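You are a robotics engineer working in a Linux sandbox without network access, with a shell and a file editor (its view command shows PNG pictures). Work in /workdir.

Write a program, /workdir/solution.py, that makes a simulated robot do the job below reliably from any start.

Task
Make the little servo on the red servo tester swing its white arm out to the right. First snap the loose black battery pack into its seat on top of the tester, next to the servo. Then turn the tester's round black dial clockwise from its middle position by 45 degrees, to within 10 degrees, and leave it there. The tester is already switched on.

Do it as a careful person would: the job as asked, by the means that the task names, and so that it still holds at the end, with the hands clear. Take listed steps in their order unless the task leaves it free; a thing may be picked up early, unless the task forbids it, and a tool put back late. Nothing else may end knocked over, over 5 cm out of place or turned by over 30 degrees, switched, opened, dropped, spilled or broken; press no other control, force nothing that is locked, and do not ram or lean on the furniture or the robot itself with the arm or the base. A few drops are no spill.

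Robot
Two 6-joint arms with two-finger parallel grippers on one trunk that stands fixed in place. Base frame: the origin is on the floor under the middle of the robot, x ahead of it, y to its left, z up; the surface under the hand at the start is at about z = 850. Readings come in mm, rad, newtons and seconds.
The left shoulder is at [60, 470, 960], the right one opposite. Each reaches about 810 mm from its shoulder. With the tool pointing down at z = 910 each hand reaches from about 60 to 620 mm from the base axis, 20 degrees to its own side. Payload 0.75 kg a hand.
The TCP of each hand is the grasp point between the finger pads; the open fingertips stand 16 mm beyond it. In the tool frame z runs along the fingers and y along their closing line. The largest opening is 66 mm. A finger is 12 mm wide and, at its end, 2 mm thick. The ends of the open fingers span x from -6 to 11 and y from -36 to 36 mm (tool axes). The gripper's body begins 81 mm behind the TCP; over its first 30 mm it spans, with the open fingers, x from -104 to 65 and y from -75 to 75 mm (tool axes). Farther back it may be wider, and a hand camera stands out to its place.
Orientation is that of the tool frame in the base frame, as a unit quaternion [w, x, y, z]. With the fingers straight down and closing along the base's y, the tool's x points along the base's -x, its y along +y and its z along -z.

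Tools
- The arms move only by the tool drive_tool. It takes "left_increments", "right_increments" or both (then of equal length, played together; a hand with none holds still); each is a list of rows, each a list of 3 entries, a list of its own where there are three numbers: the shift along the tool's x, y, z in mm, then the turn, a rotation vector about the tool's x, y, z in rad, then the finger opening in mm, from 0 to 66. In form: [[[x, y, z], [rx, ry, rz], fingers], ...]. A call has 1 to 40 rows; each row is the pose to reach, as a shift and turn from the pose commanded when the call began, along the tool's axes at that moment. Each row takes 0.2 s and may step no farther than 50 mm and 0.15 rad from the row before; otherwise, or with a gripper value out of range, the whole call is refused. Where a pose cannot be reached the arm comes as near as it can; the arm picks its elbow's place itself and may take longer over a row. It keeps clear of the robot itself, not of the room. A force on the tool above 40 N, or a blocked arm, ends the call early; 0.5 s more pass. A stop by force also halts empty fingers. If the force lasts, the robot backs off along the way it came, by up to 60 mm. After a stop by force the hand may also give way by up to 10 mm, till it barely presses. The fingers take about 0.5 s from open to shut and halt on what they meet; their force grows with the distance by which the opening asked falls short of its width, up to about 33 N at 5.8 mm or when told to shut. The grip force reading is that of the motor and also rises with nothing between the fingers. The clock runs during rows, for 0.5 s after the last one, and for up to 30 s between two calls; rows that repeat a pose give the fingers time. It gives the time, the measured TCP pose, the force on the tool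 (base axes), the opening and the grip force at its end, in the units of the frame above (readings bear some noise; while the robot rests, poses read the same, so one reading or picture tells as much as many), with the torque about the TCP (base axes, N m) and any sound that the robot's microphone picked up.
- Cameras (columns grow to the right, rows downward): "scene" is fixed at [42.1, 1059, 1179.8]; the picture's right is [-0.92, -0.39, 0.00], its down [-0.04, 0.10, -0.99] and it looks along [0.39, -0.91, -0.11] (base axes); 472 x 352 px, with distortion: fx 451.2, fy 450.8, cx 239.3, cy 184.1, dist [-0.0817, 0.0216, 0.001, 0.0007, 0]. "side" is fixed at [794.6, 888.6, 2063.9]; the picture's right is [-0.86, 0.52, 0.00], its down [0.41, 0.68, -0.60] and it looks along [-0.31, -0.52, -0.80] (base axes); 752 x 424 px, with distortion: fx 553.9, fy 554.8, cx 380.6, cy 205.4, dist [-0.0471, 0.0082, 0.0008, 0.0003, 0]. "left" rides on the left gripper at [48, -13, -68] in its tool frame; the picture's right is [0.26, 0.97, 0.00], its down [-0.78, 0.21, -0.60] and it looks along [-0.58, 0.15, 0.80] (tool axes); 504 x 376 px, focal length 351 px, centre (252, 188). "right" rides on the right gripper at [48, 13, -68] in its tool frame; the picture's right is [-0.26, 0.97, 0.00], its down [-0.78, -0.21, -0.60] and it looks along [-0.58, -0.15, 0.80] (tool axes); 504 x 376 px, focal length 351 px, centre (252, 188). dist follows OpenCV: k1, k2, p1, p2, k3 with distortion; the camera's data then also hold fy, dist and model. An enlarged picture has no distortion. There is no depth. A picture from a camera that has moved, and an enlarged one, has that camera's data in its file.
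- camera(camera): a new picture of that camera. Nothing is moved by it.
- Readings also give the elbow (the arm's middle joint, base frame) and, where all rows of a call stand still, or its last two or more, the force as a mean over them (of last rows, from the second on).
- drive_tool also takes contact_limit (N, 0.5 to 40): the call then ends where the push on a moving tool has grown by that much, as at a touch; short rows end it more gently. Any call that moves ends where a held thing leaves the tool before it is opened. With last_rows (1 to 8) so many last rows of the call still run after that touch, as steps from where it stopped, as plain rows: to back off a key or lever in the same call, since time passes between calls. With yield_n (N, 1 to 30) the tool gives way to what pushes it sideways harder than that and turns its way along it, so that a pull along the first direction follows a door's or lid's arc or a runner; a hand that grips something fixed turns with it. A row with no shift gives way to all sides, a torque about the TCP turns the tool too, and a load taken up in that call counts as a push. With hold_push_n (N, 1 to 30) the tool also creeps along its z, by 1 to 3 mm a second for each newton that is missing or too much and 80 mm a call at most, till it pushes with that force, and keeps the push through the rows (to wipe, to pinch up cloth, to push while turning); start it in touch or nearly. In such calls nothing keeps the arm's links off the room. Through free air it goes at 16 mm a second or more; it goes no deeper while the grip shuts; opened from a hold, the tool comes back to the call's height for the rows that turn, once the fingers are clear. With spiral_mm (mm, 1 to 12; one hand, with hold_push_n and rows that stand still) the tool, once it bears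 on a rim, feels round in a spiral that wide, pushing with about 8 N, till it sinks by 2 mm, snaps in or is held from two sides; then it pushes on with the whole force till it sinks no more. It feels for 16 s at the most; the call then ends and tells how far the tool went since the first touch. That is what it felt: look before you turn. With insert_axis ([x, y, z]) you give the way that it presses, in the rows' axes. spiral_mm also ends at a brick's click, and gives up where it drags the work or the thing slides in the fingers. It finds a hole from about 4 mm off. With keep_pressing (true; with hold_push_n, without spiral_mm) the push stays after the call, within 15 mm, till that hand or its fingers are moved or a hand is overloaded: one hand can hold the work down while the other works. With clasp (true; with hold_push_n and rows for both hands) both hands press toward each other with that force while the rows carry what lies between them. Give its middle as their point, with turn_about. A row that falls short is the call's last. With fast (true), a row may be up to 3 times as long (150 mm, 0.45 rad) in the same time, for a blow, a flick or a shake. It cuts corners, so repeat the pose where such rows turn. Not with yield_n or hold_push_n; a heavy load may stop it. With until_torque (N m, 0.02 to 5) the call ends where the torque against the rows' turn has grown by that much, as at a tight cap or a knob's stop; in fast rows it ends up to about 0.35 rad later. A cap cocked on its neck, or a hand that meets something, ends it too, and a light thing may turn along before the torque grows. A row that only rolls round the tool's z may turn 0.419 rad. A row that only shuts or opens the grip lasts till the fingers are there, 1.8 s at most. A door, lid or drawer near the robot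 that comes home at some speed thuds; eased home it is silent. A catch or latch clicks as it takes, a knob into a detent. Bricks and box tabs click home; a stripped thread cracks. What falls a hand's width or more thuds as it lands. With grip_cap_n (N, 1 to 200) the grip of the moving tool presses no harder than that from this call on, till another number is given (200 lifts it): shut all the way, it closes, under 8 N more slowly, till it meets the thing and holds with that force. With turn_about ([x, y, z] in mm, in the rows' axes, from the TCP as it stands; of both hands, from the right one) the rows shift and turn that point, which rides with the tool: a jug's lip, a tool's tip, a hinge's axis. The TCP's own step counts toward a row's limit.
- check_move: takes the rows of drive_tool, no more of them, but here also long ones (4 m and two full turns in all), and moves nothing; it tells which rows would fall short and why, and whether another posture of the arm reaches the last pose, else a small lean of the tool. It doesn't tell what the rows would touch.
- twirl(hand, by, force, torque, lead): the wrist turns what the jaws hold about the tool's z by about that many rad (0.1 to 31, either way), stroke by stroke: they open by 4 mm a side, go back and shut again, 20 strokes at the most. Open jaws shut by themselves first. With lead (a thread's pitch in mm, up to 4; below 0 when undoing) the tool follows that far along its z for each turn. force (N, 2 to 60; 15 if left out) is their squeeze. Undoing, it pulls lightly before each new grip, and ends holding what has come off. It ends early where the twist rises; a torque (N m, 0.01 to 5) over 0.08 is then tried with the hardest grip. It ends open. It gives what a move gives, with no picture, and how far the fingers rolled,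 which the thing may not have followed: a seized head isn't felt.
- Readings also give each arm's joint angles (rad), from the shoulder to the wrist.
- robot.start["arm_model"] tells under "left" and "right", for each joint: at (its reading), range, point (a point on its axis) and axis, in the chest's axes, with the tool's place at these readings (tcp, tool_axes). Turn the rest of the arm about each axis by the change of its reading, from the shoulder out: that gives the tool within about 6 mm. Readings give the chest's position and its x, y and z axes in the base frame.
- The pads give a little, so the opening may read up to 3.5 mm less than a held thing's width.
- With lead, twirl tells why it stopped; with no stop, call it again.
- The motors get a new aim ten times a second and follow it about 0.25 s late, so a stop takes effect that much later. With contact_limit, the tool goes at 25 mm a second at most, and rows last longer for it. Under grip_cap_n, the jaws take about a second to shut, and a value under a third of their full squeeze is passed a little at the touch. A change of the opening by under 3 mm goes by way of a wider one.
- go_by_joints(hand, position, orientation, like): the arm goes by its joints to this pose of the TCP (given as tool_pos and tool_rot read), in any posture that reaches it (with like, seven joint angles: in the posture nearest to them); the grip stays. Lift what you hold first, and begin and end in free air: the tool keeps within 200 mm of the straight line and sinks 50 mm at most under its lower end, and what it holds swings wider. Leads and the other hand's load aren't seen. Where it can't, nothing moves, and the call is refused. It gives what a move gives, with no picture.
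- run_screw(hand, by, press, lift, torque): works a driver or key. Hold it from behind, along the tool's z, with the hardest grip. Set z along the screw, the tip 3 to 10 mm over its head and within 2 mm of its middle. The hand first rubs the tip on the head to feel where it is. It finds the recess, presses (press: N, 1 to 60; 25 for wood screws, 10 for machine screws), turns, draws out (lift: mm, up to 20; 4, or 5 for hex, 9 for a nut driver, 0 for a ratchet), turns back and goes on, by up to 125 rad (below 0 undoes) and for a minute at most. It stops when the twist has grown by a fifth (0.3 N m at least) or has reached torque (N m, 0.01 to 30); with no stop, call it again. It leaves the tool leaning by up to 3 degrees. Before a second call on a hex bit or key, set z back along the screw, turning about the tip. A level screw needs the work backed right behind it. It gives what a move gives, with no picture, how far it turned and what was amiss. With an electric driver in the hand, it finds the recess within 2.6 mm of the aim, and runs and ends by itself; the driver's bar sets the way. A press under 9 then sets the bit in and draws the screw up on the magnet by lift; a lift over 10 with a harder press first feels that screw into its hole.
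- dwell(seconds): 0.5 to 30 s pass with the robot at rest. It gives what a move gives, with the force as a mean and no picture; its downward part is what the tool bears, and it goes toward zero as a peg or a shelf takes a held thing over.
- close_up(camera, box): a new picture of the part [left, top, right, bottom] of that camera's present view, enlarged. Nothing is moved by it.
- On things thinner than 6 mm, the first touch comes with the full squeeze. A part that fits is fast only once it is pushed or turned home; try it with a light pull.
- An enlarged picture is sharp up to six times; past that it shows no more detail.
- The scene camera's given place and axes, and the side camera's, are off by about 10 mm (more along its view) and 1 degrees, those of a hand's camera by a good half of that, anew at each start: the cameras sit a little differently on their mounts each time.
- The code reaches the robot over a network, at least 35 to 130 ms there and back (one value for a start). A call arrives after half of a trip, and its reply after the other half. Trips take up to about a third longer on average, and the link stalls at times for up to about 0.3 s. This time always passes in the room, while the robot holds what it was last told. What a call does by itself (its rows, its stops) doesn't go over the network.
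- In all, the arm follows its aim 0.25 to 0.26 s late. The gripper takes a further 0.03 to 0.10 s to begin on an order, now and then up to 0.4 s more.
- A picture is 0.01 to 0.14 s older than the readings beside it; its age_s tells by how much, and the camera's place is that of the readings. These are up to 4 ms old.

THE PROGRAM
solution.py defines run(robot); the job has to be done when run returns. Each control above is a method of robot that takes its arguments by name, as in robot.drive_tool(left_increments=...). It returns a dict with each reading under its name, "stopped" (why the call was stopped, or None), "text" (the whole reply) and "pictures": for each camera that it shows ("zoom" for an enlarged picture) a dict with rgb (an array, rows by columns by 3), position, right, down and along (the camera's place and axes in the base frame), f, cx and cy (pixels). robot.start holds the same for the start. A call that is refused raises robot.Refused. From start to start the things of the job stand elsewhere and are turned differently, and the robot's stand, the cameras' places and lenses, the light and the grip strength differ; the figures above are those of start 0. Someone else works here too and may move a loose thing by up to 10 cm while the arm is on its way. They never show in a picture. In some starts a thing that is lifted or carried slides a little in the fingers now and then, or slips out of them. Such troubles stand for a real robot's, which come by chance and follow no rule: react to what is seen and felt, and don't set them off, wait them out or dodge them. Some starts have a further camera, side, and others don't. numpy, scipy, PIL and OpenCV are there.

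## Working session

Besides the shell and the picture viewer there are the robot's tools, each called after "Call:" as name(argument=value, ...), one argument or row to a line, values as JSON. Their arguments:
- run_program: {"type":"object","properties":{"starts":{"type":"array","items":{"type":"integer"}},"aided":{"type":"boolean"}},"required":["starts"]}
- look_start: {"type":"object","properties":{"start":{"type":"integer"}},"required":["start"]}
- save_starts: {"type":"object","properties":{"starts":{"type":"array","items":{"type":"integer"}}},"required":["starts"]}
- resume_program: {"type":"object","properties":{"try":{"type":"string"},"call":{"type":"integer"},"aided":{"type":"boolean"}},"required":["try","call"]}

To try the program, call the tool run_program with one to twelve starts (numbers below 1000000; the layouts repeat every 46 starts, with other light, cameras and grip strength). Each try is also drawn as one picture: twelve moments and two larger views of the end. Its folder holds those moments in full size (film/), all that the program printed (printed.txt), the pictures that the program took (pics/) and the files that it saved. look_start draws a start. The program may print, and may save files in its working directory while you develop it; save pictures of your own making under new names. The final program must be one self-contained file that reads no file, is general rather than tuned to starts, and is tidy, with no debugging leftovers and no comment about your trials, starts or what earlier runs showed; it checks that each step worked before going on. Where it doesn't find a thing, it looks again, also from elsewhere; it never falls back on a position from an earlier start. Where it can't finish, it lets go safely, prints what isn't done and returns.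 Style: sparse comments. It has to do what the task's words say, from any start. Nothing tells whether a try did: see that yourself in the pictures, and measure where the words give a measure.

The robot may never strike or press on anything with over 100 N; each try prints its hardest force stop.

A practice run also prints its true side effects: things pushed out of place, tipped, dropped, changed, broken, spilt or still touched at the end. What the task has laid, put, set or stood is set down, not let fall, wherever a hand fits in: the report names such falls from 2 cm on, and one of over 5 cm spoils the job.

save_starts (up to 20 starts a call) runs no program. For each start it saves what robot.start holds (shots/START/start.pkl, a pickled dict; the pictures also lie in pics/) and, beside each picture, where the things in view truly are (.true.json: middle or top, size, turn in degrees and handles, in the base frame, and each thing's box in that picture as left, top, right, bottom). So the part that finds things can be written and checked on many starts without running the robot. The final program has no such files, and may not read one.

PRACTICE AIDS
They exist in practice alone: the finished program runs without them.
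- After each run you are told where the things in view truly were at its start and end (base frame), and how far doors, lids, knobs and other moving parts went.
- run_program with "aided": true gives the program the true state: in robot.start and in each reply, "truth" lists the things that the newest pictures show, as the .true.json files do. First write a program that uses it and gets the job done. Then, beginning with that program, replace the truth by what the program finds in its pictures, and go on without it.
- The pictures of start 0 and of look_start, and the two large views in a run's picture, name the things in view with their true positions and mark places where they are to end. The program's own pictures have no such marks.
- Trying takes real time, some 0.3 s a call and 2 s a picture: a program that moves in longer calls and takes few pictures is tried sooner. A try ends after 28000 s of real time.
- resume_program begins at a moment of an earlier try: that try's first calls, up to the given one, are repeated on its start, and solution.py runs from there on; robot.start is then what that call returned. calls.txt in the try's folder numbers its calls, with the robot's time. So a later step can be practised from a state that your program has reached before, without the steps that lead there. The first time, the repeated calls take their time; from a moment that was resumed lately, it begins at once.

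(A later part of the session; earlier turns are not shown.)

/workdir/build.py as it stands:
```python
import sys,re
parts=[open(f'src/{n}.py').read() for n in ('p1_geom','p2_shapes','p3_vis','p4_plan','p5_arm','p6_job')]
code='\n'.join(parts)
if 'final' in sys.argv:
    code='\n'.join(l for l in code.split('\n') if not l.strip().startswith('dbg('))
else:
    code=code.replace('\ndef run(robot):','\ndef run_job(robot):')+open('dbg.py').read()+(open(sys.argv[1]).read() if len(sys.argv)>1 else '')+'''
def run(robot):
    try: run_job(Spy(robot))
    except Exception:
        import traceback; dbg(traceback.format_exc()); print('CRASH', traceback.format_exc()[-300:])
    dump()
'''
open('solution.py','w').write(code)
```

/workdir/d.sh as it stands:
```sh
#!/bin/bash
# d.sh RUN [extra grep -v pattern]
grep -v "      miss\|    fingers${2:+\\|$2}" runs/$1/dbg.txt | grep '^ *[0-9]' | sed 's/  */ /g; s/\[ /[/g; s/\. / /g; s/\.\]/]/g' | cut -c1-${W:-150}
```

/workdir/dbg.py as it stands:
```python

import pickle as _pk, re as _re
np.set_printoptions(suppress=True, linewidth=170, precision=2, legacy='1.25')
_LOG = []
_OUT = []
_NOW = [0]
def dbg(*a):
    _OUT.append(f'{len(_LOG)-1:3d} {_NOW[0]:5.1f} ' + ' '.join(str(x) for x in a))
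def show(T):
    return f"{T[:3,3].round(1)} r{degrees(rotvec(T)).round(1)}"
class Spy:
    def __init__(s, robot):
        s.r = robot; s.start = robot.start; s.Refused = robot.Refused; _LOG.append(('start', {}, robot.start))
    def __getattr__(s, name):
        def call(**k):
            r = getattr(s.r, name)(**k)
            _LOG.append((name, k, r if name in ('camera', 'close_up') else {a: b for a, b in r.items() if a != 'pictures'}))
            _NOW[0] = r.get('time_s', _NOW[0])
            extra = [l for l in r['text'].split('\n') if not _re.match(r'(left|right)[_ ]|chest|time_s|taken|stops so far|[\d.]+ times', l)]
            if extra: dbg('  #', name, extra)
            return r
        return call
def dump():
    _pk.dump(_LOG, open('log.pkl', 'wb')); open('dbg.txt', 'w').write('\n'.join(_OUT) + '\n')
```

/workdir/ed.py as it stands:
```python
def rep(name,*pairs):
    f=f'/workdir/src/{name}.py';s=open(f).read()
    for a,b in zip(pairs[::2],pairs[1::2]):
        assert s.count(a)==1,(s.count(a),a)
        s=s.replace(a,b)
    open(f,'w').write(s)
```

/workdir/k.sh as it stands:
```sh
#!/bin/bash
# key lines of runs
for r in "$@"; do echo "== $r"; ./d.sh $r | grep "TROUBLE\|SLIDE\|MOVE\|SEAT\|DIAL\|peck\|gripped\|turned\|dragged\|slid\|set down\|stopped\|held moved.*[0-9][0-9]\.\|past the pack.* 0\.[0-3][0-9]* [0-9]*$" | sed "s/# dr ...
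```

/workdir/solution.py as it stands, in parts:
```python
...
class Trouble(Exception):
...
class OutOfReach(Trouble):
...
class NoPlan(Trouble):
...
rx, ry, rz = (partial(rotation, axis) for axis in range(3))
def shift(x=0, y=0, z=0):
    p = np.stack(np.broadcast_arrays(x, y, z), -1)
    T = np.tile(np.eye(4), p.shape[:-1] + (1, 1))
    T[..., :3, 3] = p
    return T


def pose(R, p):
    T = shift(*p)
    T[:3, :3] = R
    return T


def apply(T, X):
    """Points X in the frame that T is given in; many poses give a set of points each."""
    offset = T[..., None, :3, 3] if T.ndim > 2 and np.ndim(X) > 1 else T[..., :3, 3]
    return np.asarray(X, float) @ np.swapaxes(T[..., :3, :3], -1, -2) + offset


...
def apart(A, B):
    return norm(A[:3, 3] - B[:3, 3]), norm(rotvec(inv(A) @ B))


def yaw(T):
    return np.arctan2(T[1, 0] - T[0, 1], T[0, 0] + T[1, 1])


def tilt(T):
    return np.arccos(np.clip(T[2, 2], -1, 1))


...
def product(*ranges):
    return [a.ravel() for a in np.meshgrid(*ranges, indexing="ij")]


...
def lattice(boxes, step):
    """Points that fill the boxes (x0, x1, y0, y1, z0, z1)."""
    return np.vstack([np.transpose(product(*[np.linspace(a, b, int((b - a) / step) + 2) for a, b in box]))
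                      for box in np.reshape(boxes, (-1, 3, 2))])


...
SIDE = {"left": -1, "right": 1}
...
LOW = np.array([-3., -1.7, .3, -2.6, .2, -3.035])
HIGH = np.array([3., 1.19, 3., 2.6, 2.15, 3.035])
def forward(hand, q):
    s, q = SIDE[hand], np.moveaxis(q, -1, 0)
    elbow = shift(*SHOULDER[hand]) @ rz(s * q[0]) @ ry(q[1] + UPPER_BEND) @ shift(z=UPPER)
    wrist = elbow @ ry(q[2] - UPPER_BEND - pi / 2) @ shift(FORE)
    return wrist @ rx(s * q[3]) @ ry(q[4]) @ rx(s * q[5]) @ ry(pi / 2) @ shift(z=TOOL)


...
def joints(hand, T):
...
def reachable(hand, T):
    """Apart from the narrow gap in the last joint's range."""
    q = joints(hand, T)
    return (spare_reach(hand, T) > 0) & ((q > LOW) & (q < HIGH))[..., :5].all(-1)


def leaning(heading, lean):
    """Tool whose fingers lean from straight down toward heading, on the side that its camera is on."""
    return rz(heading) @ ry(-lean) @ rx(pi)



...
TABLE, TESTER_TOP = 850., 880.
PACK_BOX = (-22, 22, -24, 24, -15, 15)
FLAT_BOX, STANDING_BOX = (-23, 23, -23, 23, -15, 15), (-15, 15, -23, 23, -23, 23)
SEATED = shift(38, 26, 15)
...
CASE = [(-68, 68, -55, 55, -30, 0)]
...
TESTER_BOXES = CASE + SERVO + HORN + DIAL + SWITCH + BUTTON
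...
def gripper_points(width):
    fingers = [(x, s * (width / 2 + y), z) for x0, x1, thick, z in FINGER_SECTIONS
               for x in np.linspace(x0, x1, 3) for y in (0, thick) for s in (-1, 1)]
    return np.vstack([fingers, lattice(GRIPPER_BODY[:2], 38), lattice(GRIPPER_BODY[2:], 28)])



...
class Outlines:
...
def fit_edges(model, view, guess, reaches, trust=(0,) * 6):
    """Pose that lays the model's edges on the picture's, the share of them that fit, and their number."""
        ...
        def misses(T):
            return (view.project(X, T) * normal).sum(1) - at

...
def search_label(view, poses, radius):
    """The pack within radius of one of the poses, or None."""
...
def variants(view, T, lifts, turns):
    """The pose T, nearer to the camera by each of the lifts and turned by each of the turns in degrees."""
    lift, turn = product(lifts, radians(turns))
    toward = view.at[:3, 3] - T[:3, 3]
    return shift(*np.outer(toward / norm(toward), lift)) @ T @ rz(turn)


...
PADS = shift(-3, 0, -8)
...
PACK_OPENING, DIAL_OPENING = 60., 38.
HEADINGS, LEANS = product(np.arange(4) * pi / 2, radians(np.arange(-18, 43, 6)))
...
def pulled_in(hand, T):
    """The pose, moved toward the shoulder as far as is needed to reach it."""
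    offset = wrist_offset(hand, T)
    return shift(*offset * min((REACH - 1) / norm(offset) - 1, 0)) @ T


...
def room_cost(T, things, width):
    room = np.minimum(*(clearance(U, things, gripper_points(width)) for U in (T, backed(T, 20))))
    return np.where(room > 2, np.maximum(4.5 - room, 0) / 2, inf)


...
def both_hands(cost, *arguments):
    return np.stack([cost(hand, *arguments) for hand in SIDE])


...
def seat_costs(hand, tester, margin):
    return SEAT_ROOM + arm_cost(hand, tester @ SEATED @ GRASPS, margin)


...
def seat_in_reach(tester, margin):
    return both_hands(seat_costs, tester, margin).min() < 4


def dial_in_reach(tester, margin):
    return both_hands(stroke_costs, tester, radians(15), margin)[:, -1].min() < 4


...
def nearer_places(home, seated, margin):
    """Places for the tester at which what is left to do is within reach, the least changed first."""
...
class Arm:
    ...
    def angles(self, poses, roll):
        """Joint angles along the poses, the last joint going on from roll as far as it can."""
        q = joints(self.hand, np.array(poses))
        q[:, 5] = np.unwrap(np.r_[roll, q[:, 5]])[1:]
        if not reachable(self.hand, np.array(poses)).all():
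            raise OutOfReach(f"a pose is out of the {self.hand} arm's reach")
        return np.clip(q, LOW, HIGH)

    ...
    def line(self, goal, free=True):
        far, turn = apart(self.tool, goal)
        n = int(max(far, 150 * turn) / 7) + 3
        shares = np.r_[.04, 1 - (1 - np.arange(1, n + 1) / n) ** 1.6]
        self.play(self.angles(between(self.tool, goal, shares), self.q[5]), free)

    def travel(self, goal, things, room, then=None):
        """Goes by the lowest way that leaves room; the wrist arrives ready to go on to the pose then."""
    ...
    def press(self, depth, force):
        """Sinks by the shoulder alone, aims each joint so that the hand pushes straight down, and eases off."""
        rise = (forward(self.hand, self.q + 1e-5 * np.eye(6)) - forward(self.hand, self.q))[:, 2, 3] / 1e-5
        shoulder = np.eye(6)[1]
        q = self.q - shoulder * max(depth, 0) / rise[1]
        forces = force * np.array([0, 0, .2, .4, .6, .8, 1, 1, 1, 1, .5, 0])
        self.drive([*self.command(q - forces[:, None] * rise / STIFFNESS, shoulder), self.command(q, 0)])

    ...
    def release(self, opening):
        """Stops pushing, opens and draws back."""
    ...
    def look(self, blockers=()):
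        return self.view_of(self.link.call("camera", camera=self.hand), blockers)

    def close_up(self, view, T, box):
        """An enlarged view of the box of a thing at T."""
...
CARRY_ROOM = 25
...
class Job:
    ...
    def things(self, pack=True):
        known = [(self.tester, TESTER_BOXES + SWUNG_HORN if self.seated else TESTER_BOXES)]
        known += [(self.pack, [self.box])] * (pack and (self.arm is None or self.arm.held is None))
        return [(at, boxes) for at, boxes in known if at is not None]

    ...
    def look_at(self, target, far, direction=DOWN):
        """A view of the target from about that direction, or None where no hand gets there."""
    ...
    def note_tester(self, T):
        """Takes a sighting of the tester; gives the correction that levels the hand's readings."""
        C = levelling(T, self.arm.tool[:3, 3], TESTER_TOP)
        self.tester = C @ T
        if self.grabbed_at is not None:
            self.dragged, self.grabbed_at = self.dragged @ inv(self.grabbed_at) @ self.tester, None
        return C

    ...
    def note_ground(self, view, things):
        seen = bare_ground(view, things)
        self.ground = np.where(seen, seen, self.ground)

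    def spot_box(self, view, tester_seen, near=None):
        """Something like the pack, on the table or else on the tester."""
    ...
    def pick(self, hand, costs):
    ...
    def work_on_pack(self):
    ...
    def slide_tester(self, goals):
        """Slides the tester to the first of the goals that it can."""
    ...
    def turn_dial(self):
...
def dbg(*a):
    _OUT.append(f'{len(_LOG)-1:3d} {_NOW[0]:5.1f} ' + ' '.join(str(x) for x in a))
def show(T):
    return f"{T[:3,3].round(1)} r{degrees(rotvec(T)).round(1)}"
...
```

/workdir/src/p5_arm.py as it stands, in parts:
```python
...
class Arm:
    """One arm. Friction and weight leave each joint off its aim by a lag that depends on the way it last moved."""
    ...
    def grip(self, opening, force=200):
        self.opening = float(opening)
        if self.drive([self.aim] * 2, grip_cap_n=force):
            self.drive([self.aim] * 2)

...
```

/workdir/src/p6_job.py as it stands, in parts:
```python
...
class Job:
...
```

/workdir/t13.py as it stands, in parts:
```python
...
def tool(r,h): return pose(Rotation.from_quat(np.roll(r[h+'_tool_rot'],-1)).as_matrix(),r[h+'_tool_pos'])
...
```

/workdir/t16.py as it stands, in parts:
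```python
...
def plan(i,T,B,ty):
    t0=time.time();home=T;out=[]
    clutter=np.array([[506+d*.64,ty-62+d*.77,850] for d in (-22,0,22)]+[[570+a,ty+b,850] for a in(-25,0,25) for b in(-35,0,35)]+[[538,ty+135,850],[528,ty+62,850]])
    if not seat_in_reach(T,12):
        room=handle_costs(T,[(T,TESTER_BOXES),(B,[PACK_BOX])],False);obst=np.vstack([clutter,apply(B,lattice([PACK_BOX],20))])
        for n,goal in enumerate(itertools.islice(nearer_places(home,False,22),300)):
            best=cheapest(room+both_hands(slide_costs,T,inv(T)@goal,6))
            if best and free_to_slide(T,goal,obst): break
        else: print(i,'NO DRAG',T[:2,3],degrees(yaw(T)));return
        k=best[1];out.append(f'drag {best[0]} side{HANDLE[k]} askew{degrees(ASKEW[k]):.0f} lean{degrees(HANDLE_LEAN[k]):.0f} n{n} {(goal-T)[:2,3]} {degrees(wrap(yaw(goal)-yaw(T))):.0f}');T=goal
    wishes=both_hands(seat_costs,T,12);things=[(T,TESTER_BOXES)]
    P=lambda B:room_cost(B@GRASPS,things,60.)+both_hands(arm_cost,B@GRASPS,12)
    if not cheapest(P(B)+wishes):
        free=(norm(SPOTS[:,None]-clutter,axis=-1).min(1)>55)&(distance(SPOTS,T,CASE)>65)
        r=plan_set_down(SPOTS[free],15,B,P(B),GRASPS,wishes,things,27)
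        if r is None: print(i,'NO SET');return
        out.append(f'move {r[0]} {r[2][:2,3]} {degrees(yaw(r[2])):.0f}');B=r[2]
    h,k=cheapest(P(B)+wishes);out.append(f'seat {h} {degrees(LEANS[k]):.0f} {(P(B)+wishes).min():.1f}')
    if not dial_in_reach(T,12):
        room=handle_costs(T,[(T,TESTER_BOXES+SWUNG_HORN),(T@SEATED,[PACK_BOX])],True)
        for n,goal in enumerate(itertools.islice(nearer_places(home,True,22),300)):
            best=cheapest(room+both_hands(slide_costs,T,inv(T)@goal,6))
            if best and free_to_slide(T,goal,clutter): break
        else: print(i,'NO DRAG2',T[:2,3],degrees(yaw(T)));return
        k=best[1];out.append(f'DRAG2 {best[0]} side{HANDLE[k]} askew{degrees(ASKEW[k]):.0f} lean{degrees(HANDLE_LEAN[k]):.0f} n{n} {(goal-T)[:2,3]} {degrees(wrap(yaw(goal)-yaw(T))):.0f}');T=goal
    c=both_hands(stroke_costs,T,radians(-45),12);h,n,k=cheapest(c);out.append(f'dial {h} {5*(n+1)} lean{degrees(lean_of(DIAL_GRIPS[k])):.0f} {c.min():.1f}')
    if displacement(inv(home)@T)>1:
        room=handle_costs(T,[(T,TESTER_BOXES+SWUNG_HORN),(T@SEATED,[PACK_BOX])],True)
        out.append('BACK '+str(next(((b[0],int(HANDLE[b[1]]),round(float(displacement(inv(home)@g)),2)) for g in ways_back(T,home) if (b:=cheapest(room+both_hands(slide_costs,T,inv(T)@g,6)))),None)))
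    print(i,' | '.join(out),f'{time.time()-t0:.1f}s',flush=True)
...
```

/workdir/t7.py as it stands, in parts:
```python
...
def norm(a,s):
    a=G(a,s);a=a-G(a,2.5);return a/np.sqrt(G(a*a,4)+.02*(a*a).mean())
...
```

```bash
cd /workdir && python3 - <<'E'
from ed import rep
rep('p3_vis','''    """Pose that lays the model's edges on the picture's, the share of them that fit, and their number."""''',
'''    """Pose that lays the model's edges on the picture's, and for each edge point in view whether it fits."""''',
'''            return guess, 0, 0
''','''            return guess, np.zeros(1, bool)
''','''    fits = found & (abs(misses(T)) < .8)
    return T, fits.mean(), fits.sum()
''','''    return T, found & (abs(misses(T)) < .8)
''','''    fits = [fit_edges(model, view, T, (16, 12, 9, 6, 4, 2, 2)) for T in guesses]
    if not fits:
        return None
    T, share, count = fit_edges(model, view, max(fits, key=lambda fit: fit[1] * fit[2])[0], (6, 4, 2, 2))
    dbg("    tester", show(T), round(share, 2), count, [round(fit[1], 2) for fit in fits])
    sure = share > .42 and count > 60 or near is not None and share > .55 and count > 30
''','''    if not guesses:
        return None
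    T, _ = max((fit_edges(model, view, T, (16, 12, 9, 6, 4, 2, 2)) for T in guesses),
               key=lambda fit: fit[1].mean() * fit[1].sum())
    T, fits = fit_edges(model, view, T, (6, 4, 2, 2))
    dbg("    tester", show(T), round(fits.mean(), 2), fits.sum())
    sure = fits.mean() > .42 and fits.sum() > 60 or near is not None and fits.mean() > .55 and fits.sum() > 30
''','''        dbg("    label", show(T), round(match, 2), round(_, 2))''','''        dbg("    label", show(T), round(match, 2))''')

rep('p4_plan','''HEADINGS, LEANS = product(np.arange(4) * pi / 2, radians(np.arange(-18, 43, 6)))
GRASPS = leaning(HEADINGS, LEANS) @ PADS
TIPPED = leaning(HEADINGS, LEANS - pi / 2) @ PADS
''','''SHALLOW, HEADINGS, LEANS = product([0, 1], np.arange(4) * pi / 2, radians(np.arange(-18, 43, 6)))
GRASPS = shift(z=8 * SHALLOW) @ leaning(HEADINGS, LEANS) @ PADS
TIPPED = rz(HEADINGS) @ ry(pi / 2) @ rz(-HEADINGS) @ GRASPS
''','''LEVEL = shift(z=TESTER_TOP)
SEAT_ROOM = room_cost(LEVEL @ SEATED @ GRASPS, [(LEVEL, TESTER_BOXES)], PACK_OPENING)
''','''def grasp_room(pack, things):
    return room_cost(pack @ GRASPS, things, PACK_OPENING) + 4 * SHALLOW


def grasps_like(k, costs):
    """Costs that prefer the k-th of GRASPS and rule out those from another side."""
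    return np.where((HEADINGS == HEADINGS[k]) & (costs < inf), 10 * abs(LEANS - LEANS[k]) + 4 * SHALLOW, inf)


LEVEL = shift(z=TESTER_TOP)
SEAT_ROOM = grasp_room(LEVEL @ SEATED, [(LEVEL, TESTER_BOXES)])
''','GRASPS[(SEAT_ROOM < inf) & (LEANS > .4)]','GRASPS[(SEAT_ROOM < 4) & (LEANS > .4)]')

rep('p5_arm','''    def angles(self, poses, roll):
''','''    def angles(self, poses, roll, slack=4):
''','''        if not reachable(self.hand, np.array(poses)).all():
            raise OutOfReach(f"a pose is out of the {self.hand} arm's reach")
        return np.clip(q, LOW, HIGH)
''','''        q = np.clip(q, LOW, HIGH)
        if norm((forward(self.hand, q) - poses)[:, :3, 3], axis=1).max() > slack:
            raise OutOfReach(f"a pose is out of the {self.hand} arm's reach")
        return q
''','''joints(self.hand, goal if then is None else then)[5])[0]''','''joints(self.hand, goal if then is None else then)[5], 25)[0]''',
'''*self.angles(tops[:1], self.q[5]), *self.angles(tops[1:], last[5]), last]''','''*self.angles(tops[:1], self.q[5], inf), *self.angles(tops[1:], last[5], inf), last]''')

rep('p6_job','''        self.pack, self.picked_at, self.box, self.label = None, None, PACK_BOX, "up"
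''','''        self.pack, self.box, self.label, self.way_back = None, PACK_BOX, "up", None
''','''    def clutter(self):
''','''    def pack_rides(self):
        return self.pack is not None and self.pack[2, 3] > TESTER_TOP + 5

    def level_under(self, T):
        return TESTER_TOP if (abs(apply(inv(self.tester), T[:3, 3])[:2]) < CASE[0][1:4:2]).all() else TABLE

    def clutter(self):
''','''        self.tester = C @ T
        if self.grabbed_at''','''        if self.pack_rides():
            self.pack = C @ T @ inv(self.tester) @ self.pack
        self.tester = C @ T
        if self.grabbed_at''',
'''        flat = shift(*T[:2, 3], (TESTER_TOP if T[2, 3] > TESTER_TOP else TABLE) + PACK_BOX[5])
        upright = search_label(self.arm.close_up(view, flat, (-60, 60, -60, 60, 0, 15)), variants(view, flat, 0, range(0, 360, 10)), 40)
        if upright is not None:
            askew = tilt(upright) > .2
            self.pack = upright if askew else shift(*upright[:2, 3], flat[2, 3]) @ rz(yaw(upright))
            self.box, self.label = PACK_BOX, "up"
        elif box and self.may_be_tipped:
            self.pack, self.box, self.label = T, box, "down" if box == FLAT_BOX else "side"
        else:
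            return False
        self.note_ground(view, self.things())
        if self.label == "side":
            self.find_label_side()
        dbg("  pack at", show(self.pack), self.label)
        return True

    def find_label_side(self):
        """Turns the frame of a pack that stands on its side so that the label faces along -x."""
        for pack in sorted((self.pack, self.pack @ rz(pi)), key=lambda T: -T[0, 0]):
            if view := self.look_at(pack[:3, 3], 270, pack[:3, :3] @ [.7, 0, -.7]):
                T = (self.spot_box(view, False, pack) or [pack])[0]
                face = pose(pack[:3, :3], T[:3, 3]) @ ry(-pi / 2)
                zoom = self.arm.close_up(view, face, (-35, 35, -35, 35, 0, 15))
                found = search_label(zoom, variants(view, face, (-15, 0, 15), range(0, 360, 90)), 18) is not None
                self.pack = pack if found else pack @ rz(pi)
                return
''','''        flat = shift(*T[:2, 3], TABLE + PACK_BOX[5] + 15 * (T[2, 3] > TESTER_TOP))
        zoom = self.arm.close_up(view, flat, (-60, 60, -60, 60, 0, 30))
        if (upright := search_label(zoom, variants(view, flat, (0, 20), range(0, 360, 10)), 40)) is not None:
            lying = shift(*upright[:2, 3], self.level_under(upright) + PACK_BOX[5]) @ rz(yaw(upright))
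            self.pack, self.box, self.label = upright if tilt(upright) > .2 else lying, PACK_BOX, "up"
            self.may_be_tipped = False
        elif not (box and self.may_be_tipped and self.examine_side(T, box)):
            return False
        self.note_ground(view, self.things())
        dbg("  pack at", show(self.pack), self.label)
        return True

    def examine_side(self, T, box):
        """Makes sure of a tipped pack by a slanting look; if it stands, its label is to face along its -x."""
        for pack in sorted((T, T @ rz(pi)), key=lambda U: -U[0, 0]):
            view = self.look_at(pack[:3, 3], 270, pack[:3, :3] @ [.7, 0, -.7])
            if view and (found := search_box(view, T[2, 3] - box[5], [], near_to(T, 45), [box])):
                face = pose(pack[:3, :3], found[0][:3, 3]) @ ry(-pi / 2)
                zoom = self.arm.close_up(view, face, (-35, 35, -35, 35, 0, 15))
                faces = search_label(zoom, variants(view, face, (-15, 0, 15), range(0, 360, 90)), 18) is not None
                self.pack, self.box = pack if faces else pack @ rz(pi), box
                self.label = "down" if box == FLAT_BOX else "side"
                return True
        return False
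''','''            return (reach < 790) & (True if near is None else norm((X - near[:3, 3])[..., :2], axis=-1) < 60)
''','''            return (reach < 790) & (near is None or near_to(near, 60)(X))
''','''            leads += [(self.pack, self.box, .6)]
''','''            leads += [(self.pack, self.box, inf)]
''','''        view = self.view = self.arm.look()
        T = search_tester''','''        loose = self.pack_rides() and not self.link.snapped
        view = self.view = self.arm.look([(guess @ inv(self.tester) @ self.pack, [self.box])] if loose else [])
        T = search_tester''','''        self.note_tester(T)
        if self.seated:
            self.pack = self.tester @ SEATED
        return T
''','''        self.note_tester(T)
        return T
''','''        elif found := search_box(view, self.pack[2, 3] - self.box[5], [],
                                 lambda X: norm((X - guess[:3, 3])[..., :2], axis=-1) < 45, [self.box]):
''','''        elif found := search_box(view, self.pack[2, 3] - self.box[5], [], near_to(guess, 45), [self.box]):
''','''        self.picked_at, arm.held, self.may_be_tipped = pack, inv(arm.tool) @ pack, True
''','''        arm.held, self.way_back = inv(arm.tool) @ pack, (arm.tool, self.bottom(pack))
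''','''    def set_down(self, place):
        arm, down = self.arm, place @ inv(self.arm.held)
        arm.travel(shift(z=30) @ down, self.things(), CARRY_ROOM, down)
        if self.label == "up":
            with suppress(Trouble):
                self.check_held(arm.look())
        down = place @ inv(arm.held)
        arm.line(pulled_in(arm.hand, shift(z=7) @ down))
        arm.press(arm.tool[2, 3] - down[2, 3] + 3, 6)
        dbg("  set down", show(inv(place) @ arm.tool @ arm.held))
        self.pack = place
        arm.release(PACK_OPENING)
''','''    def bottom(self, pack):
        return apply(pack, lattice([self.box], 99))[:, 2].min()

    def set_down(self, tool, level):
        """Lowers the pack onto that level, with the hand in the given pose but for its height."""
        arm = self.arm

        def above(z):
            return shift(z=level + z - self.bottom(tool @ arm.held)) @ tool

        arm.travel(above(30), self.things(), CARRY_ROOM, tool)
        if self.label == "up":
            with suppress(Trouble):
                self.check_held(arm.look())
        arm.line(pulled_in(arm.hand, above(7)))
        arm.press(arm.tool[2, 3] - above(-3)[2, 3], 6)
        dbg("  set down", show(inv(above(0)) @ arm.tool))
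        self.pack, self.way_back = above(0) @ arm.held, None
        arm.release(PACK_OPENING)
''','''            raise Trouble("no place to set the pack down")''','''            raise NoPlan("no way to move the pack")''',
'''        same = (HEADINGS == HEADINGS[k]) & (picks[list(SIDE).index(hand)] < inf)
        self.pick(hand, np.where(same, 10 * abs(LEANS - LEANS[k]), inf))
        self.set_down(place @ holds[k] @ inv(GRASPS[k]))
''','''        taken = self.pick(hand, grasps_like(k, picks[list(SIDE).index(hand)]))
        self.may_be_tipped |= tip_over
        self.set_down(place @ holds[k] @ inv(GRASPS[k]) @ GRASPS[taken], TABLE)
''','''        if self.label == "up":
            self.check_held(arm.look())

    def check_held''','''        if self.label == "up":
            self.check_held(arm.look())
        return k

    def check_held''','''        same = (HEADINGS == HEADINGS[k]) & (picks + seat_costs(hand, tester, 0) < inf)
        self.pick(hand, np.where(same, 10 * abs(LEANS - LEANS[k]), inf))
''','''        self.pick(hand, grasps_like(k, picks + seat_costs(hand, tester, 0)))
''','''            seen, share, count = fit_edges(''','''            seen, fits = fit_edges(''','''round(share, 2), count)
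            if share < .25:
''','''round(fits.mean(), 2), fits.sum())
            if fits.mean() < .25 and len(fits) > 15:
''','if share > .4 and apart(seen','if fits.mean() > .4 and apart(seen','gripper_points(round(arm.width))) < 0:','gripper_points(round(arm.width))) < -3:',
'''                self.pack = self.tester @ SEATED
                return arm.release''','''                self.pack, self.way_back = self.tester @ SEATED, None
                return arm.release''',
'''        room = room_cost(self.pack @ GRASPS, self.things(False), PACK_OPENING)
        picks = room + both_hands(arm_cost, self.pack @ GRASPS, self.margin)
''','''        picks = grasp_room(self.pack, self.things(False)) + both_hands(arm_cost, self.pack @ GRASPS, self.margin)
''','''        if best and self.label == "up":
''','''        if best and self.label == "up" and not self.pack_rides():
''','''        elif best:
''','''        elif best and self.label != "up":
''','''        if not self.seated:
            obstacles''','''        if not self.pack_rides():
            obstacles''','''        in_reach, work = (dial_in_reach, self.turn_dial) if self.seated else (seat_in_reach, self.work_on_pack)
        if not in_reach(self.tester, self.margin):
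            try:
                return self.slide_tester(nearer_places(home, self.seated, self.margin + 10))
            except NoPlan:
                self.margin = 0
        work()
''','''        room = grasp_room(self.pack, self.things(False))

        def in_reach(tester, margin):
            if self.seated:
                return dial_in_reach(tester, margin)
            picks = room + both_hands(arm_cost, tester @ inv(self.tester) @ self.pack @ GRASPS, margin)
            return (picks.min() < inf or not self.pack_rides()) and seat_in_reach(tester, margin)

        if not in_reach(self.tester, self.margin):
            try:
                places = nearer_places(home, self.seated, self.margin + 10)
                return self.slide_tester(T for T in places if in_reach(T, self.margin + 10))
            except NoPlan:
                self.margin = 0
        return self.turn_dial() if self.seated else self.work_on_pack()
''','''        for _ in range(3):
            with suppress(Trouble):
                if arm.held is not None and not self.link.snapped:
                    self.set_down(self.picked_at)
''','''        for back in (True, True, False):
            with suppress(Trouble):
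                if arm.held is not None and not self.link.snapped:
                    self.set_down(*self.way_back if back else (arm.tool, self.level_under(arm.tool)))
        if self.way_back:
            self.pack = shift(*arm.tool[:2, 3], self.level_under(arm.tool) + PACK_BOX[5])
            self.way_back, self.may_be_tipped = None, True
''','''            job.margin = min(job.margin + 6 * isinstance(trouble, OutOfReach), 30)
''','''            job.margin = 0 if isinstance(trouble, NoPlan) else min(job.margin + 6 * isinstance(trouble, OutOfReach), 30)
''')
rep('p3_vis','''def search_box(''','''def near_to(T, radius):
    return lambda X: norm((X - T[:3, 3])[..., :2], axis=-1) < radius


def search_box(''')
E
python3 build.py && sed -i 's/room_cost(B@GRASPS,things,60.)/grasp_room(B,things)/' t16.py && python3 -c "
from solution import *
print(abs(TIPPED[:44]-leaning(HEADINGS,LEANS-pi/2)[:44]@PADS).max())" && time python3 t16.py 1 4 9 12 13 20 26 29| cut -c1-200
```

```text
1.7763568394002505e-15
1 drag left side0 askew30 lean36 n0 [-40.  30.] 30 | seat left 36 3.1 | dial left 45 lean30 1.2 | BACK ('left', 0, 0.0) 1.6s
4 drag left side2 askew-7 lean48 n1 [-40.  30.] -24 | move right [460. -80.] -120 | seat left 42 1.4 | dial left 45 lean42 1.2 | BACK ('left', 2, 0.15) 2.4s
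9 move right [460. -80.] -75 | seat left 36 2.1 | dial left 45 lean36 1.7 1.2s
12 drag right side0 askew7 lean30 n0 [-30. -20.] 6 | seat right 36 2.6 | dial right 45 lean36 1.0 0.6s
13 move left [420.   0.] 180 | seat left 24 0.1 | dial left 25 lean42 5.4 1.1s
20 move right [ 460. -160.] 180 | seat right 30 1.2 | DRAG2 left side5 askew-7 lean54 n0 [-50. -20.] -30 | dial right 30 lean24 4.1 | BACK ('left', 5, 0.0) 7.1s
26 move right [380. -80.] 60 | seat left 24 0.6 | dial right 45 lean30 0.6 1.7s
29 move left [460.   0.] 180 | seat left 30 1.6 | dial left 35 lean42 3.6 0.9s
real	0m18.692s
user	0m17.378s
sys	0m1.521s
```

```bash
cd /workdir && cat > exp_drop.py <<'E'
import random as _r
_play, _home = Arm.play, Job.press_home
_S = {'armed': False, 'left': 1}
def _press_home(self, tester):
    _S['armed'], _S['tester'] = _S['left'] > 0, tester
    return _home(self, tester)
def _play2(self, qs, free=True):
    if _S['armed'] and self.held is not None:
        _S['armed'] = False; _S['left'] -= 1
        rnd = _r.Random(int(abs(self.tool[0, 3]) * 1000))
        P = (forward(self.hand, np.array(qs)) @ self.held)[:, :3, 3]
        d = norm((P - (_S['tester'] @ SEATED)[:3, 3])[:, :2], axis=1)
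        k = int(np.argmax(d < rnd.choice([12, 30, 45, 60, 80, 110])))
        _play(self, qs[:k + 1], free)
        dbg('FORCED DROP at', show(inv(_S['tester']) @ self.tool @ self.held))
        held, self.held = self.held, None
        self.grip(62); self.held = held; self.grip(0)
        self.held = None
        raise Trouble('forced drop')
    return _play(self, qs, free)
Job.press_home, Arm.play = _press_home, _play2
E
python3 build.py exp_drop.py; sed -i 's/TROUBLE\\|SLIDE/TROUBLE\\|FORCED\\|SHORT\\|pack at\\|Error\\|pop\\|SLIDE/' k.sh; cat k.sh | head -3 | cut -c1-200
```

```text
#!/bin/bash
# key lines of runs
for r in "$@"; do echo "== $r"; ./d.sh $r | grep "TROUBLE\|FORCED\|SHORT\|pack at\|Error\|pop\|SLIDE\|MOVE\|SEAT\|DIAL\|peck\|gripped\|turned\|dragged\|slid\|set down\|stopped\|held moved.*[0-9][0-9]\
```

Call:
run_program(
  starts=[12,16,17,19,21,22],
)

```text
start 12: the program ran to its end; ended at 567 s after 195 calls; force stops 6, the hardest at 40 N; side effects: servo tester/pack tipped; picture: runs/022_start12/film.png
truly, at the start (base frame, mm): servo tester middle [633.0, -85.0, 884.0], turned 40.0 degrees; servo angle dial middle [619.0, -128.0, 889.0], turned to -0.0 degrees (shut -90.0, open 90.0); battery pack middle [450.0, -250.0, 865.0], turned -90.0 degrees; jumper wire middle [506.0, 28.0, 852.0], turned 50.0 degrees; servo horn middle [590.0, -77.0, 921.0], turned to -0.0 degrees (shut -92.0, open 92.0); jumper wire middle [528.0, 152.0, 852.0], turned -55.0 degrees; practice board middle [570.0, 90.0, 858.0], turned -86.0 degrees; flux brush middle [538.0, 225.0, 866.0], turned -32.0 degrees; jumper wire middle [569.0, 179.0, 852.0], turned -15.0 degrees; alcohol dispenser dish middle [550.0, 300.0, 950.0], slid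 to -0.0 (shut 0.0, open 7.0); servo tester switch middle [656.0, -102.0, 882.0], turned to 12.0 degrees (shut -12.0, open 12.0); three-way terminal block middle [628.0, 115.0, 857.0], turned -62.0 degrees; alcohol dispenser middle [550.0, 300.0, 894.0], turned -90.0 degrees; sweep button middle [683.0, -79.0, 883.0], slid to -0.0 (shut 0.0, open 3.0)
truly, at the end (base frame, mm): servo tester middle [603.0, -97.0, 884.0], turned 54.0 degrees; servo angle dial middle [600.0, -142.0, 889.0], turned to -0.0 degrees (shut -90.0, open 90.0); alcohol dispenser dish middle [550.0, 300.0, 950.0], slid to -0.0 (shut 0.0, open 7.0); vise crank middle [540.0, 533.0, 886.0], turned to 0.0 degrees (shut 0.0, open 3960.0); printed block middle [555.0, 422.0, 863.0], turned -66.0 degrees; alcohol dispenser middle [550.0, 300.0, 894.0], turned -90.0 degrees; scrap cup middle [550.0, 670.0, 880.0], turned -90.0 degrees; vise jaw middle [630.0, 535.0, 885.0], slid to 0.0 (shut 0.0, open 44.0); flux brush middle [538.0, 225.0, 866.0], turned -32.0 degrees
truly, parts that move: servo angle dial turns from -90 (shut) to 90 (open) degrees: -0 at the start, -0 to -0 on the way, -0 at the end; servo horn turns from -92 (shut) to 92 (open) degrees: -0 at the start, -0 to -0 on the way, -0 at the end; alcohol dispenser dish slides from 0 (shut) to 7 (open) mm: -0 at the start, -0 to -0 on the way, -0 at the end; servo tester switch turns from -12 (shut) to 12 (open) degrees: 12 at the start, 11.8 to 12 on the way, 11.8 at the end; sweep button slides from 0 (shut) to 3 (open) mm: -0 at the start, -0 to -0 on the way, -0 at the end; vise crank turns from 0 (shut) to 3960 (open) degrees: 0 at the start, 0 to 0 on the way, 0 at the end; vise jaw slides from 0 (shut) to 44 (open) mm: 0 at the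 start, 0 to 0 on the way, 0 at the end; soldering station switch turns from -12 (shut) to 12 (open) degrees: -12 at the start, -12 to -12 on the way, -12 at the end
Setback: the pack slipped out of the fingers
Setback: no way to move the pack
Setback: stopped in row 3 (left hand): the force on the tool passed its limit a
Setback: no way to move the pack
Setback: no way to move the pack
Setback: no way to move the pack
Setback: no way to move the pack
Setback: no way to move the pack
Setback: no way to move the pack
Not done: the pack is not snapped into its seat; the dial is not at 45 degrees (no way to move the pack)

start 16: the program ran to its end; ended at 531 s after 265 calls; force stops 0; side effects: none; picture: runs/022_start16/film.png
truly, at the start (base frame, mm): servo tester middle [532.0, 6.0, 884.0], turned 122.0 degrees; servo angle dial middle [572.0, -14.0, 889.0], turned to -0.0 degrees (shut -90.0, open 90.0); battery pack middle [450.0, -150.0, 865.0], turned -90.0 degrees; servo horn middle [518.0, -36.0, 921.0], turned to -0.0 degrees (shut -92.0, open 92.0); jumper wire middle [506.0, 128.0, 852.0], turned 50.0 degrees; sweep button middle [534.0, 56.0, 883.0], slid to -0.0 (shut 0.0, open 3.0); servo tester switch middle [553.0, 26.0, 882.0], turned to 12.0 degrees (shut -12.0, open 12.0); jumper wire middle [529.0, 251.0, 852.0], turned -55.0 degrees; practice board middle [570.0, 190.0, 858.0], turned -86.0 degrees; flux brush middle [538.0, 325.0, 866.0], turned -32.0 degrees; jumper wire middle [569.0, 279.0, 852.0], turned -15.0 degrees; alcohol dispenser dish middle [550.0, 400.0, 950.0], slid to -0.0 (shut 0.0, open 7.0); three-way terminal block middle [628.0, 215.0, 857.0], turned -62.0 degrees; alcohol dispenser middle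 [550.0, 400.0, 894.0], turned -90.0 degrees
truly, at the end (base frame, mm): servo tester middle [525.0, 7.0, 884.0], turned 125.0 degrees; servo angle dial middle [567.0, -10.0, 889.0], turned to 45.3 degrees (shut -90.0, open 90.0); alcohol dispenser dish middle [550.0, 400.0, 950.0], slid to -0.0 (shut 0.0, open 7.0); alcohol dispenser middle [550.0, 400.0, 894.0], turned -90.0 degrees; flux brush middle [538.0, 325.0, 866.0], turned -32.0 degrees; printed block middle [555.0, 522.0, 863.0], turned -66.0 degrees; vise crank middle [540.0, 633.0, 886.0], turned to 0.0 degrees (shut 0.0, open 3960.0); jumper wire middle [529.0, 251.0, 852.0], turned -55.0 degrees; jumper wire middle [569.0, 279.0, 852.0], turned -15.0 degrees
truly, parts that move: servo angle dial turns from -90 (shut) to 90 (open) degrees: -0 at the start, -0.8 to 45.3 on the way, 45.3 at the end; servo horn turns from -92 (shut) to 92 (open) degrees: -0 at the start, -0.9 to 44.9 on the way, 44.9 at the end; sweep button slides from 0 (shut) to 3 (open) mm: -0 at the start, -0 to -0 on the way, -0 at the end; servo tester switch turns from -12 (shut) to 12 (open) degrees: 12 at the start, 12 to 12 on the way, 12 at the end; alcohol dispenser dish slides from 0 (shut) to 7 (open) mm: -0 at the start, -0 to -0 on the way, -0 at the end; vise crank turns from 0 (shut) to 3960 (open) degrees: 0 at the start, 0 to 0 on the way, 0 at the end; relays drawer slides from 0 (shut) to 118 (open) mm: 0 at the start, 0 to 0 on the way, 0 at the end
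Setback: the pack slipped out of the fingers
Setback: the pack slipped out of the fingers
Setback: a pose is out of the right arm's reach
Setback: the pack has come loose
Done.

start 17: the program ran to its end; ended at 1751 s after 623 calls; force stops 6, the hardest at 40 N; side effects: servo tester/pack tipped; picture: runs/022_start17/film.png
truly, at the start (base frame, mm): servo tester middle [651.0, 163.0, 884.0], turned -8.0 degrees; servo angle dial middle [610.0, 144.0, 889.0], turned to -0.0 degrees (shut -90.0, open 90.0); battery pack middle [450.0, 0.0, 865.0], turned -90.0 degrees; jumper wire middle [506.0, 278.0, 852.0], turned 50.0 degrees; practice board middle [570.0, 340.0, 858.0], turned -86.0 degrees; servo horn middle [628.0, 200.0, 921.0], turned to -0.0 degrees (shut -92.0, open 92.0); jumper wire middle [529.0, 401.0, 852.0], turned -55.0 degrees; flux brush middle [538.0, 475.0, 866.0], turned -32.0 degrees; jumper wire middle [569.0, 429.0, 852.0], turned -15.0 degrees; three-way terminal block middle [628.0, 365.0, 857.0], turned -62.0 degrees; servo tester switch middle [653.0, 134.0, 882.0], turned to 12.0 degrees (shut -12.0, open 12.0); alcohol dispenser dish middle [550.0, 550.0, 950.0], slid to -0.0 (shut 0.0, open 7.0); sweep button middle [689.0, 130.0, 883.0], slid to -0.0 (shut 0.0, open 3.0); alcohol dispenser middle [550.0, 550.0, 894.0], turned -90.0 degrees
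truly, at the end (base frame, mm): servo tester middle [631.0, 166.0, 884.0], turned -8.0 degrees; servo angle dial middle [590.0, 148.0, 889.0], turned to 0.0 degrees (shut -90.0, open 90.0); alcohol dispenser dish middle [550.0, 550.0, 950.0], slid to -0.0 (shut 0.0, open 7.0); flux brush middle [538.0, 475.0, 866.0], turned -32.0 degrees; alcohol dispenser middle [550.0, 550.0, 894.0], turned -90.0 degrees; jumper wire middle [529.0, 401.0, 852.0], turned -55.0 degrees; jumper wire middle [506.0, 278.0, 852.0], turned 50.0 degrees; jumper wire middle [569.0, 429.0, 852.0], turned -15.0 degrees; practice board middle [570.0, 340.0, 858.0], turned -86.0 degrees; printed block middle [555.0, 672.0, 863.0], turned -66.0 degrees
truly, parts that move: servo angle dial turns from -90 (shut) to 90 (open) degrees: -0 at the start, -0 to -0 on the way, 0 at the end; servo horn turns from -92 (shut) to 92 (open) degrees: -0 at the start, -0 to -0 on the way, 0 at the end; servo tester switch turns from -12 (shut) to 12 (open) degrees: 12 at the start, 12 to 12 on the way, 12 at the end; alcohol dispenser dish slides from 0 (shut) to 7 (open) mm: -0 at the start, -0 to -0 on the way, -0 at the end; sweep button slides from 0 (shut) to 3 (open) mm: -0 at the start, -0 to -0 on the way, -0 at the end; vise crank turns from 0 (shut) to 3960 (open) degrees: 0 at the start, 0 to 0 on the way, 0 at the end; vise jaw slides from 0 (shut) to 44 (open) mm: 0 at the start, 0 to 0 on the way, 0 at the end; solder wire end slides from 0 (shut) to 35 (open) mm: -0 at the start, -0 to -0 on the way, -0 at the end
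Setback: stopped in row 5 (left hand): the force on the tool passed its limit a
Setback: the pack slipped out of the fingers
Setback: the pack is nowhere to be seen
Setback: the pack is nowhere to be seen
Setback: the pack is nowhere to be seen
Setback: the pack is nowhere to be seen
Setback: the pack is nowhere to be seen
Setback: the pack is nowhere to be seen
Setback: the pack is nowhere to be seen
Not done: the pack is not snapped into its seat; the dial is not at 45 degrees (the pack is nowhere to be seen)

start 19: the program ran to its end; ended at 670 s after 290 calls; force stops 0; side effects: none; picture: runs/022_start19/film.png
truly, at the start (base frame, mm): servo tester middle [559.0, -78.0, 884.0], turned -89.0 degrees; servo angle dial middle [534.0, -41.0, 889.0], turned to -0.0 degrees (shut -90.0, open 90.0); battery pack middle [450.0, -200.0, 865.0], turned -90.0 degrees; jumper wire middle [506.0, 78.0, 852.0], turned 50.0 degrees; sweep button middle [532.0, -121.0, 883.0], slid to -0.0 (shut 0.0, open 3.0); servo tester switch middle [531.0, -85.0, 882.0], turned to 12.0 degrees (shut -12.0, open 12.0); servo horn middle [592.0, -49.0, 921.0], turned to -0.0 degrees (shut -92.0, open 92.0); jumper wire middle [528.0, 202.0, 852.0], turned -55.0 degrees; practice board middle [570.0, 140.0, 858.0], turned -86.0 degrees; flux brush middle [538.0, 275.0, 866.0], turned -32.0 degrees; jumper wire middle [569.0, 229.0, 852.0], turned -15.0 degrees; three-way terminal block middle [628.0, 165.0, 857.0], turned -62.0 degrees; alcohol dispenser dish middle [550.0, 350.0, 950.0], slid to -0.0 (shut 0.0, open 7.0); alcohol dispenser middle [550.0, 350.0, 894.0], turned -90.0 degrees
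truly, at the end (base frame, mm): servo tester middle [559.0, -79.0, 884.0], turned -90.0 degrees; servo angle dial middle [535.0, -41.0, 889.0], turned to 43.2 degrees (shut -90.0, open 90.0); alcohol dispenser dish middle [550.0, 350.0, 950.0], slid to -0.0 (shut 0.0, open 7.0); alcohol dispenser middle [550.0, 350.0, 894.0], turned -90.0 degrees; vise crank middle [540.0, 583.0, 886.0], turned to 0.0 degrees (shut 0.0, open 3960.0); printed block middle [555.0, 472.0, 863.0], turned -66.0 degrees; flux brush middle [538.0, 275.0, 866.0], turned -32.0 degrees; vise jaw middle [630.0, 585.0, 885.0], slid to 0.0 (shut 0.0, open 44.0)
truly, parts that move: servo angle dial turns from -90 (shut) to 90 (open) degrees: -0 at the start, -0.2 to 43.2 on the way, 43.2 at the end; sweep button slides from 0 (shut) to 3 (open) mm: -0 at the start, -0 to -0 on the way, -0 at the end; servo tester switch turns from -12 (shut) to 12 (open) degrees: 12 at the start, 12 to 12 on the way, 12 at the end; servo horn turns from -92 (shut) to 92 (open) degrees: -0 at the start, -0 to 43 on the way, 43 at the end; alcohol dispenser dish slides from 0 (shut) to 7 (open) mm: -0 at the start, -0 to -0 on the way, -0 at the end; vise crank turns from 0 (shut) to 3960 (open) degrees: 0 at the start, 0 to 0 on the way, 0 at the end; vise jaw slides from 0 (shut) to 44 (open) mm: 0 at the start, 0 to 0 on the way, 0 at the end; bottom-row far-left drawer slides from 0 (shut) to 118 (open) mm: 0 at the start, 0 to 0 on the way, 0 at the end
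Setback: the pack slipped out of the fingers
Setback: something has been moved
Setback: something has been moved
Setback: the pack slipped out of the fingers
Setback: the pack is not where it was
Setback: the pack is not where it was
Done.

start 21: the program ran to its end; ended at 429 s after 186 calls; force stops 0; side effects: none; picture: runs/022_start21/film.png
truly, at the start (base frame, mm): servo tester middle [595.0, -9.0, 884.0], turned -47.0 degrees; servo angle dial middle [552.0, 3.0, 889.0], turned to -0.0 degrees (shut -90.0, open 90.0); battery pack middle [450.0, -200.0, 865.0], turned -90.0 degrees; jumper wire middle [506.0, 78.0, 852.0], turned 50.0 degrees; servo tester switch middle [578.0, -32.0, 882.0], turned to 12.0 degrees (shut -12.0, open 12.0); sweep button middle [603.0, -59.0, 883.0], slid to -0.0 (shut 0.0, open 3.0); jumper wire middle [528.0, 202.0, 852.0], turned -55.0 degrees; servo horn middle [601.0, 34.0, 921.0], turned to -0.0 degrees (shut -92.0, open 92.0); practice board middle [570.0, 140.0, 858.0], turned -86.0 degrees; flux brush middle [538.0, 275.0, 866.0], turned -32.0 degrees; alcohol dispenser dish middle [550.0, 350.0, 950.0], slid to -0.0 (shut 0.0, open 7.0); jumper wire middle [569.0, 229.0, 852.0], turned -15.0 degrees; alcohol dispenser middle [550.0, 350.0, 894.0], turned -90.0 degrees; three-way terminal block middle [628.0, 165.0, 857.0], turned -62.0 degrees
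truly, at the end (base frame, mm): servo tester middle [578.0, -25.0, 884.0], turned -59.0 degrees; servo angle dial middle [538.0, -5.0, 889.0], turned to 42.9 degrees (shut -90.0, open 90.0); alcohol dispenser dish middle [550.0, 350.0, 950.0], slid to -0.0 (shut 0.0, open 7.0); alcohol dispenser middle [550.0, 350.0, 894.0], turned -90.0 degrees; vise crank middle [540.0, 583.0, 886.0], turned to 0.0 degrees (shut 0.0, open 3960.0); printed block middle [555.0, 472.0, 863.0], turned -66.0 degrees; flux brush middle [538.0, 275.0, 866.0], turned -32.0 degrees; vise jaw middle [630.0, 585.0, 885.0], slid to 0.0 (shut 0.0, open 44.0)
truly, parts that move: servo angle dial turns from -90 (shut) to 90 (open) degrees: -0 at the start, -0.6 to 42.9 on the way, 42.9 at the end; servo tester switch turns from -12 (shut) to 12 (open) degrees: 12 at the start, 12 to 12 on the way, 12 at the end; sweep button slides from 0 (shut) to 3 (open) mm: -0 at the start, -0 to -0 on the way, -0 at the end; servo horn turns from -92 (shut) to 92 (open) degrees: -0 at the start, -0 to 42.7 on the way, 42.7 at the end; alcohol dispenser dish slides from 0 (shut) to 7 (open) mm: -0 at the start, -0 to -0 on the way, -0 at the end; vise crank turns from 0 (shut) to 3960 (open) degrees: 0 at the start, 0 to 0 on the way, 0 at the end; vise jaw slides from 0 (shut) to 44 (open) mm: 0 at the start, 0 to 0 on the way, 0 at the end; third-lowest-row far-left drawer slides from 0 (shut) to 118 (open) mm: 0 at the start, 0 to 0 on the way, 0 at the end
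Setback: the pack slipped out of the fingers
Done.

start 22: the program ran to its end; ended at 556 s after 232 calls; force stops 0; side effects: none; picture: runs/022_start22/film.png
truly, at the start (base frame, mm): servo tester middle [603.0, 77.0, 884.0], turned -84.0 degrees; servo angle dial middle [575.0, 112.0, 889.0], turned to -0.0 degrees (shut -90.0, open 90.0); battery pack middle [450.0, -100.0, 865.0], turned -90.0 degrees; jumper wire middle [506.0, 178.0, 852.0], turned 50.0 degrees; sweep button middle [580.0, 32.0, 883.0], slid to -0.0 (shut 0.0, open 3.0); servo tester switch middle [576.0, 68.0, 882.0], turned to 12.0 degrees (shut -12.0, open 12.0); jumper wire middle [529.0, 301.0, 852.0], turned -55.0 degrees; practice board middle [570.0, 240.0, 858.0], turned -86.0 degrees; servo horn middle [633.0, 108.0, 921.0], turned to -0.0 degrees (shut -92.0, open 92.0); flux brush middle [538.0, 375.0, 866.0], turned -32.0 degrees
truly, at the end (base frame, mm): servo tester middle [580.0, 107.0, 884.0], turned -102.0 degrees; servo angle dial middle [564.0, 149.0, 889.0], turned to 44.7 degrees (shut -90.0, open 90.0); alcohol dispenser dish middle [550.0, 450.0, 950.0], slid to -0.0 (shut 0.0, open 7.0); alcohol dispenser middle [550.0, 450.0, 894.0], turned -90.0 degrees; flux brush middle [538.0, 375.0, 866.0], turned -32.0 degrees; jumper wire middle [529.0, 301.0, 852.0], turned -55.0 degrees; printed block middle [555.0, 572.0, 863.0], turned -66.0 degrees; jumper wire middle [569.0, 329.0, 852.0], turned -15.0 degrees; vise crank middle [540.0, 683.0, 886.0], turned to 0.0 degrees (shut 0.0, open 3960.0); practice board middle [570.0, 240.0, 858.0], turned -86.0 degrees
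truly, parts that move: servo angle dial turns from -90 (shut) to 90 (open) degrees: -0 at the start, -0.9 to 44.8 on the way, 44.7 at the end; sweep button slides from 0 (shut) to 3 (open) mm: -0 at the start, -0 to -0 on the way, -0 at the end; servo tester switch turns from -12 (shut) to 12 (open) degrees: 12 at the start, 12 to 12 on the way, 12 at the end; servo horn turns from -92 (shut) to 92 (open) degrees: -0 at the start, -0.5 to 44.4 on the way, 44.4 at the end; alcohol dispenser dish slides from 0 (shut) to 7 (open) mm: -0 at the start, -0 to -0 on the way, -0 at the end; vise crank turns from 0 (shut) to 3960 (open) degrees: 0 at the start, 0 to 0 on the way, 0 at the end; fourth-lowest-row far-left drawer slides from 0 (shut) to 118 (open) mm: 0 at the start, 0 to 0 on the way, 0 at the end
Setback: the pack slipped out of the fingers
Setback: something has been moved
Done.
```

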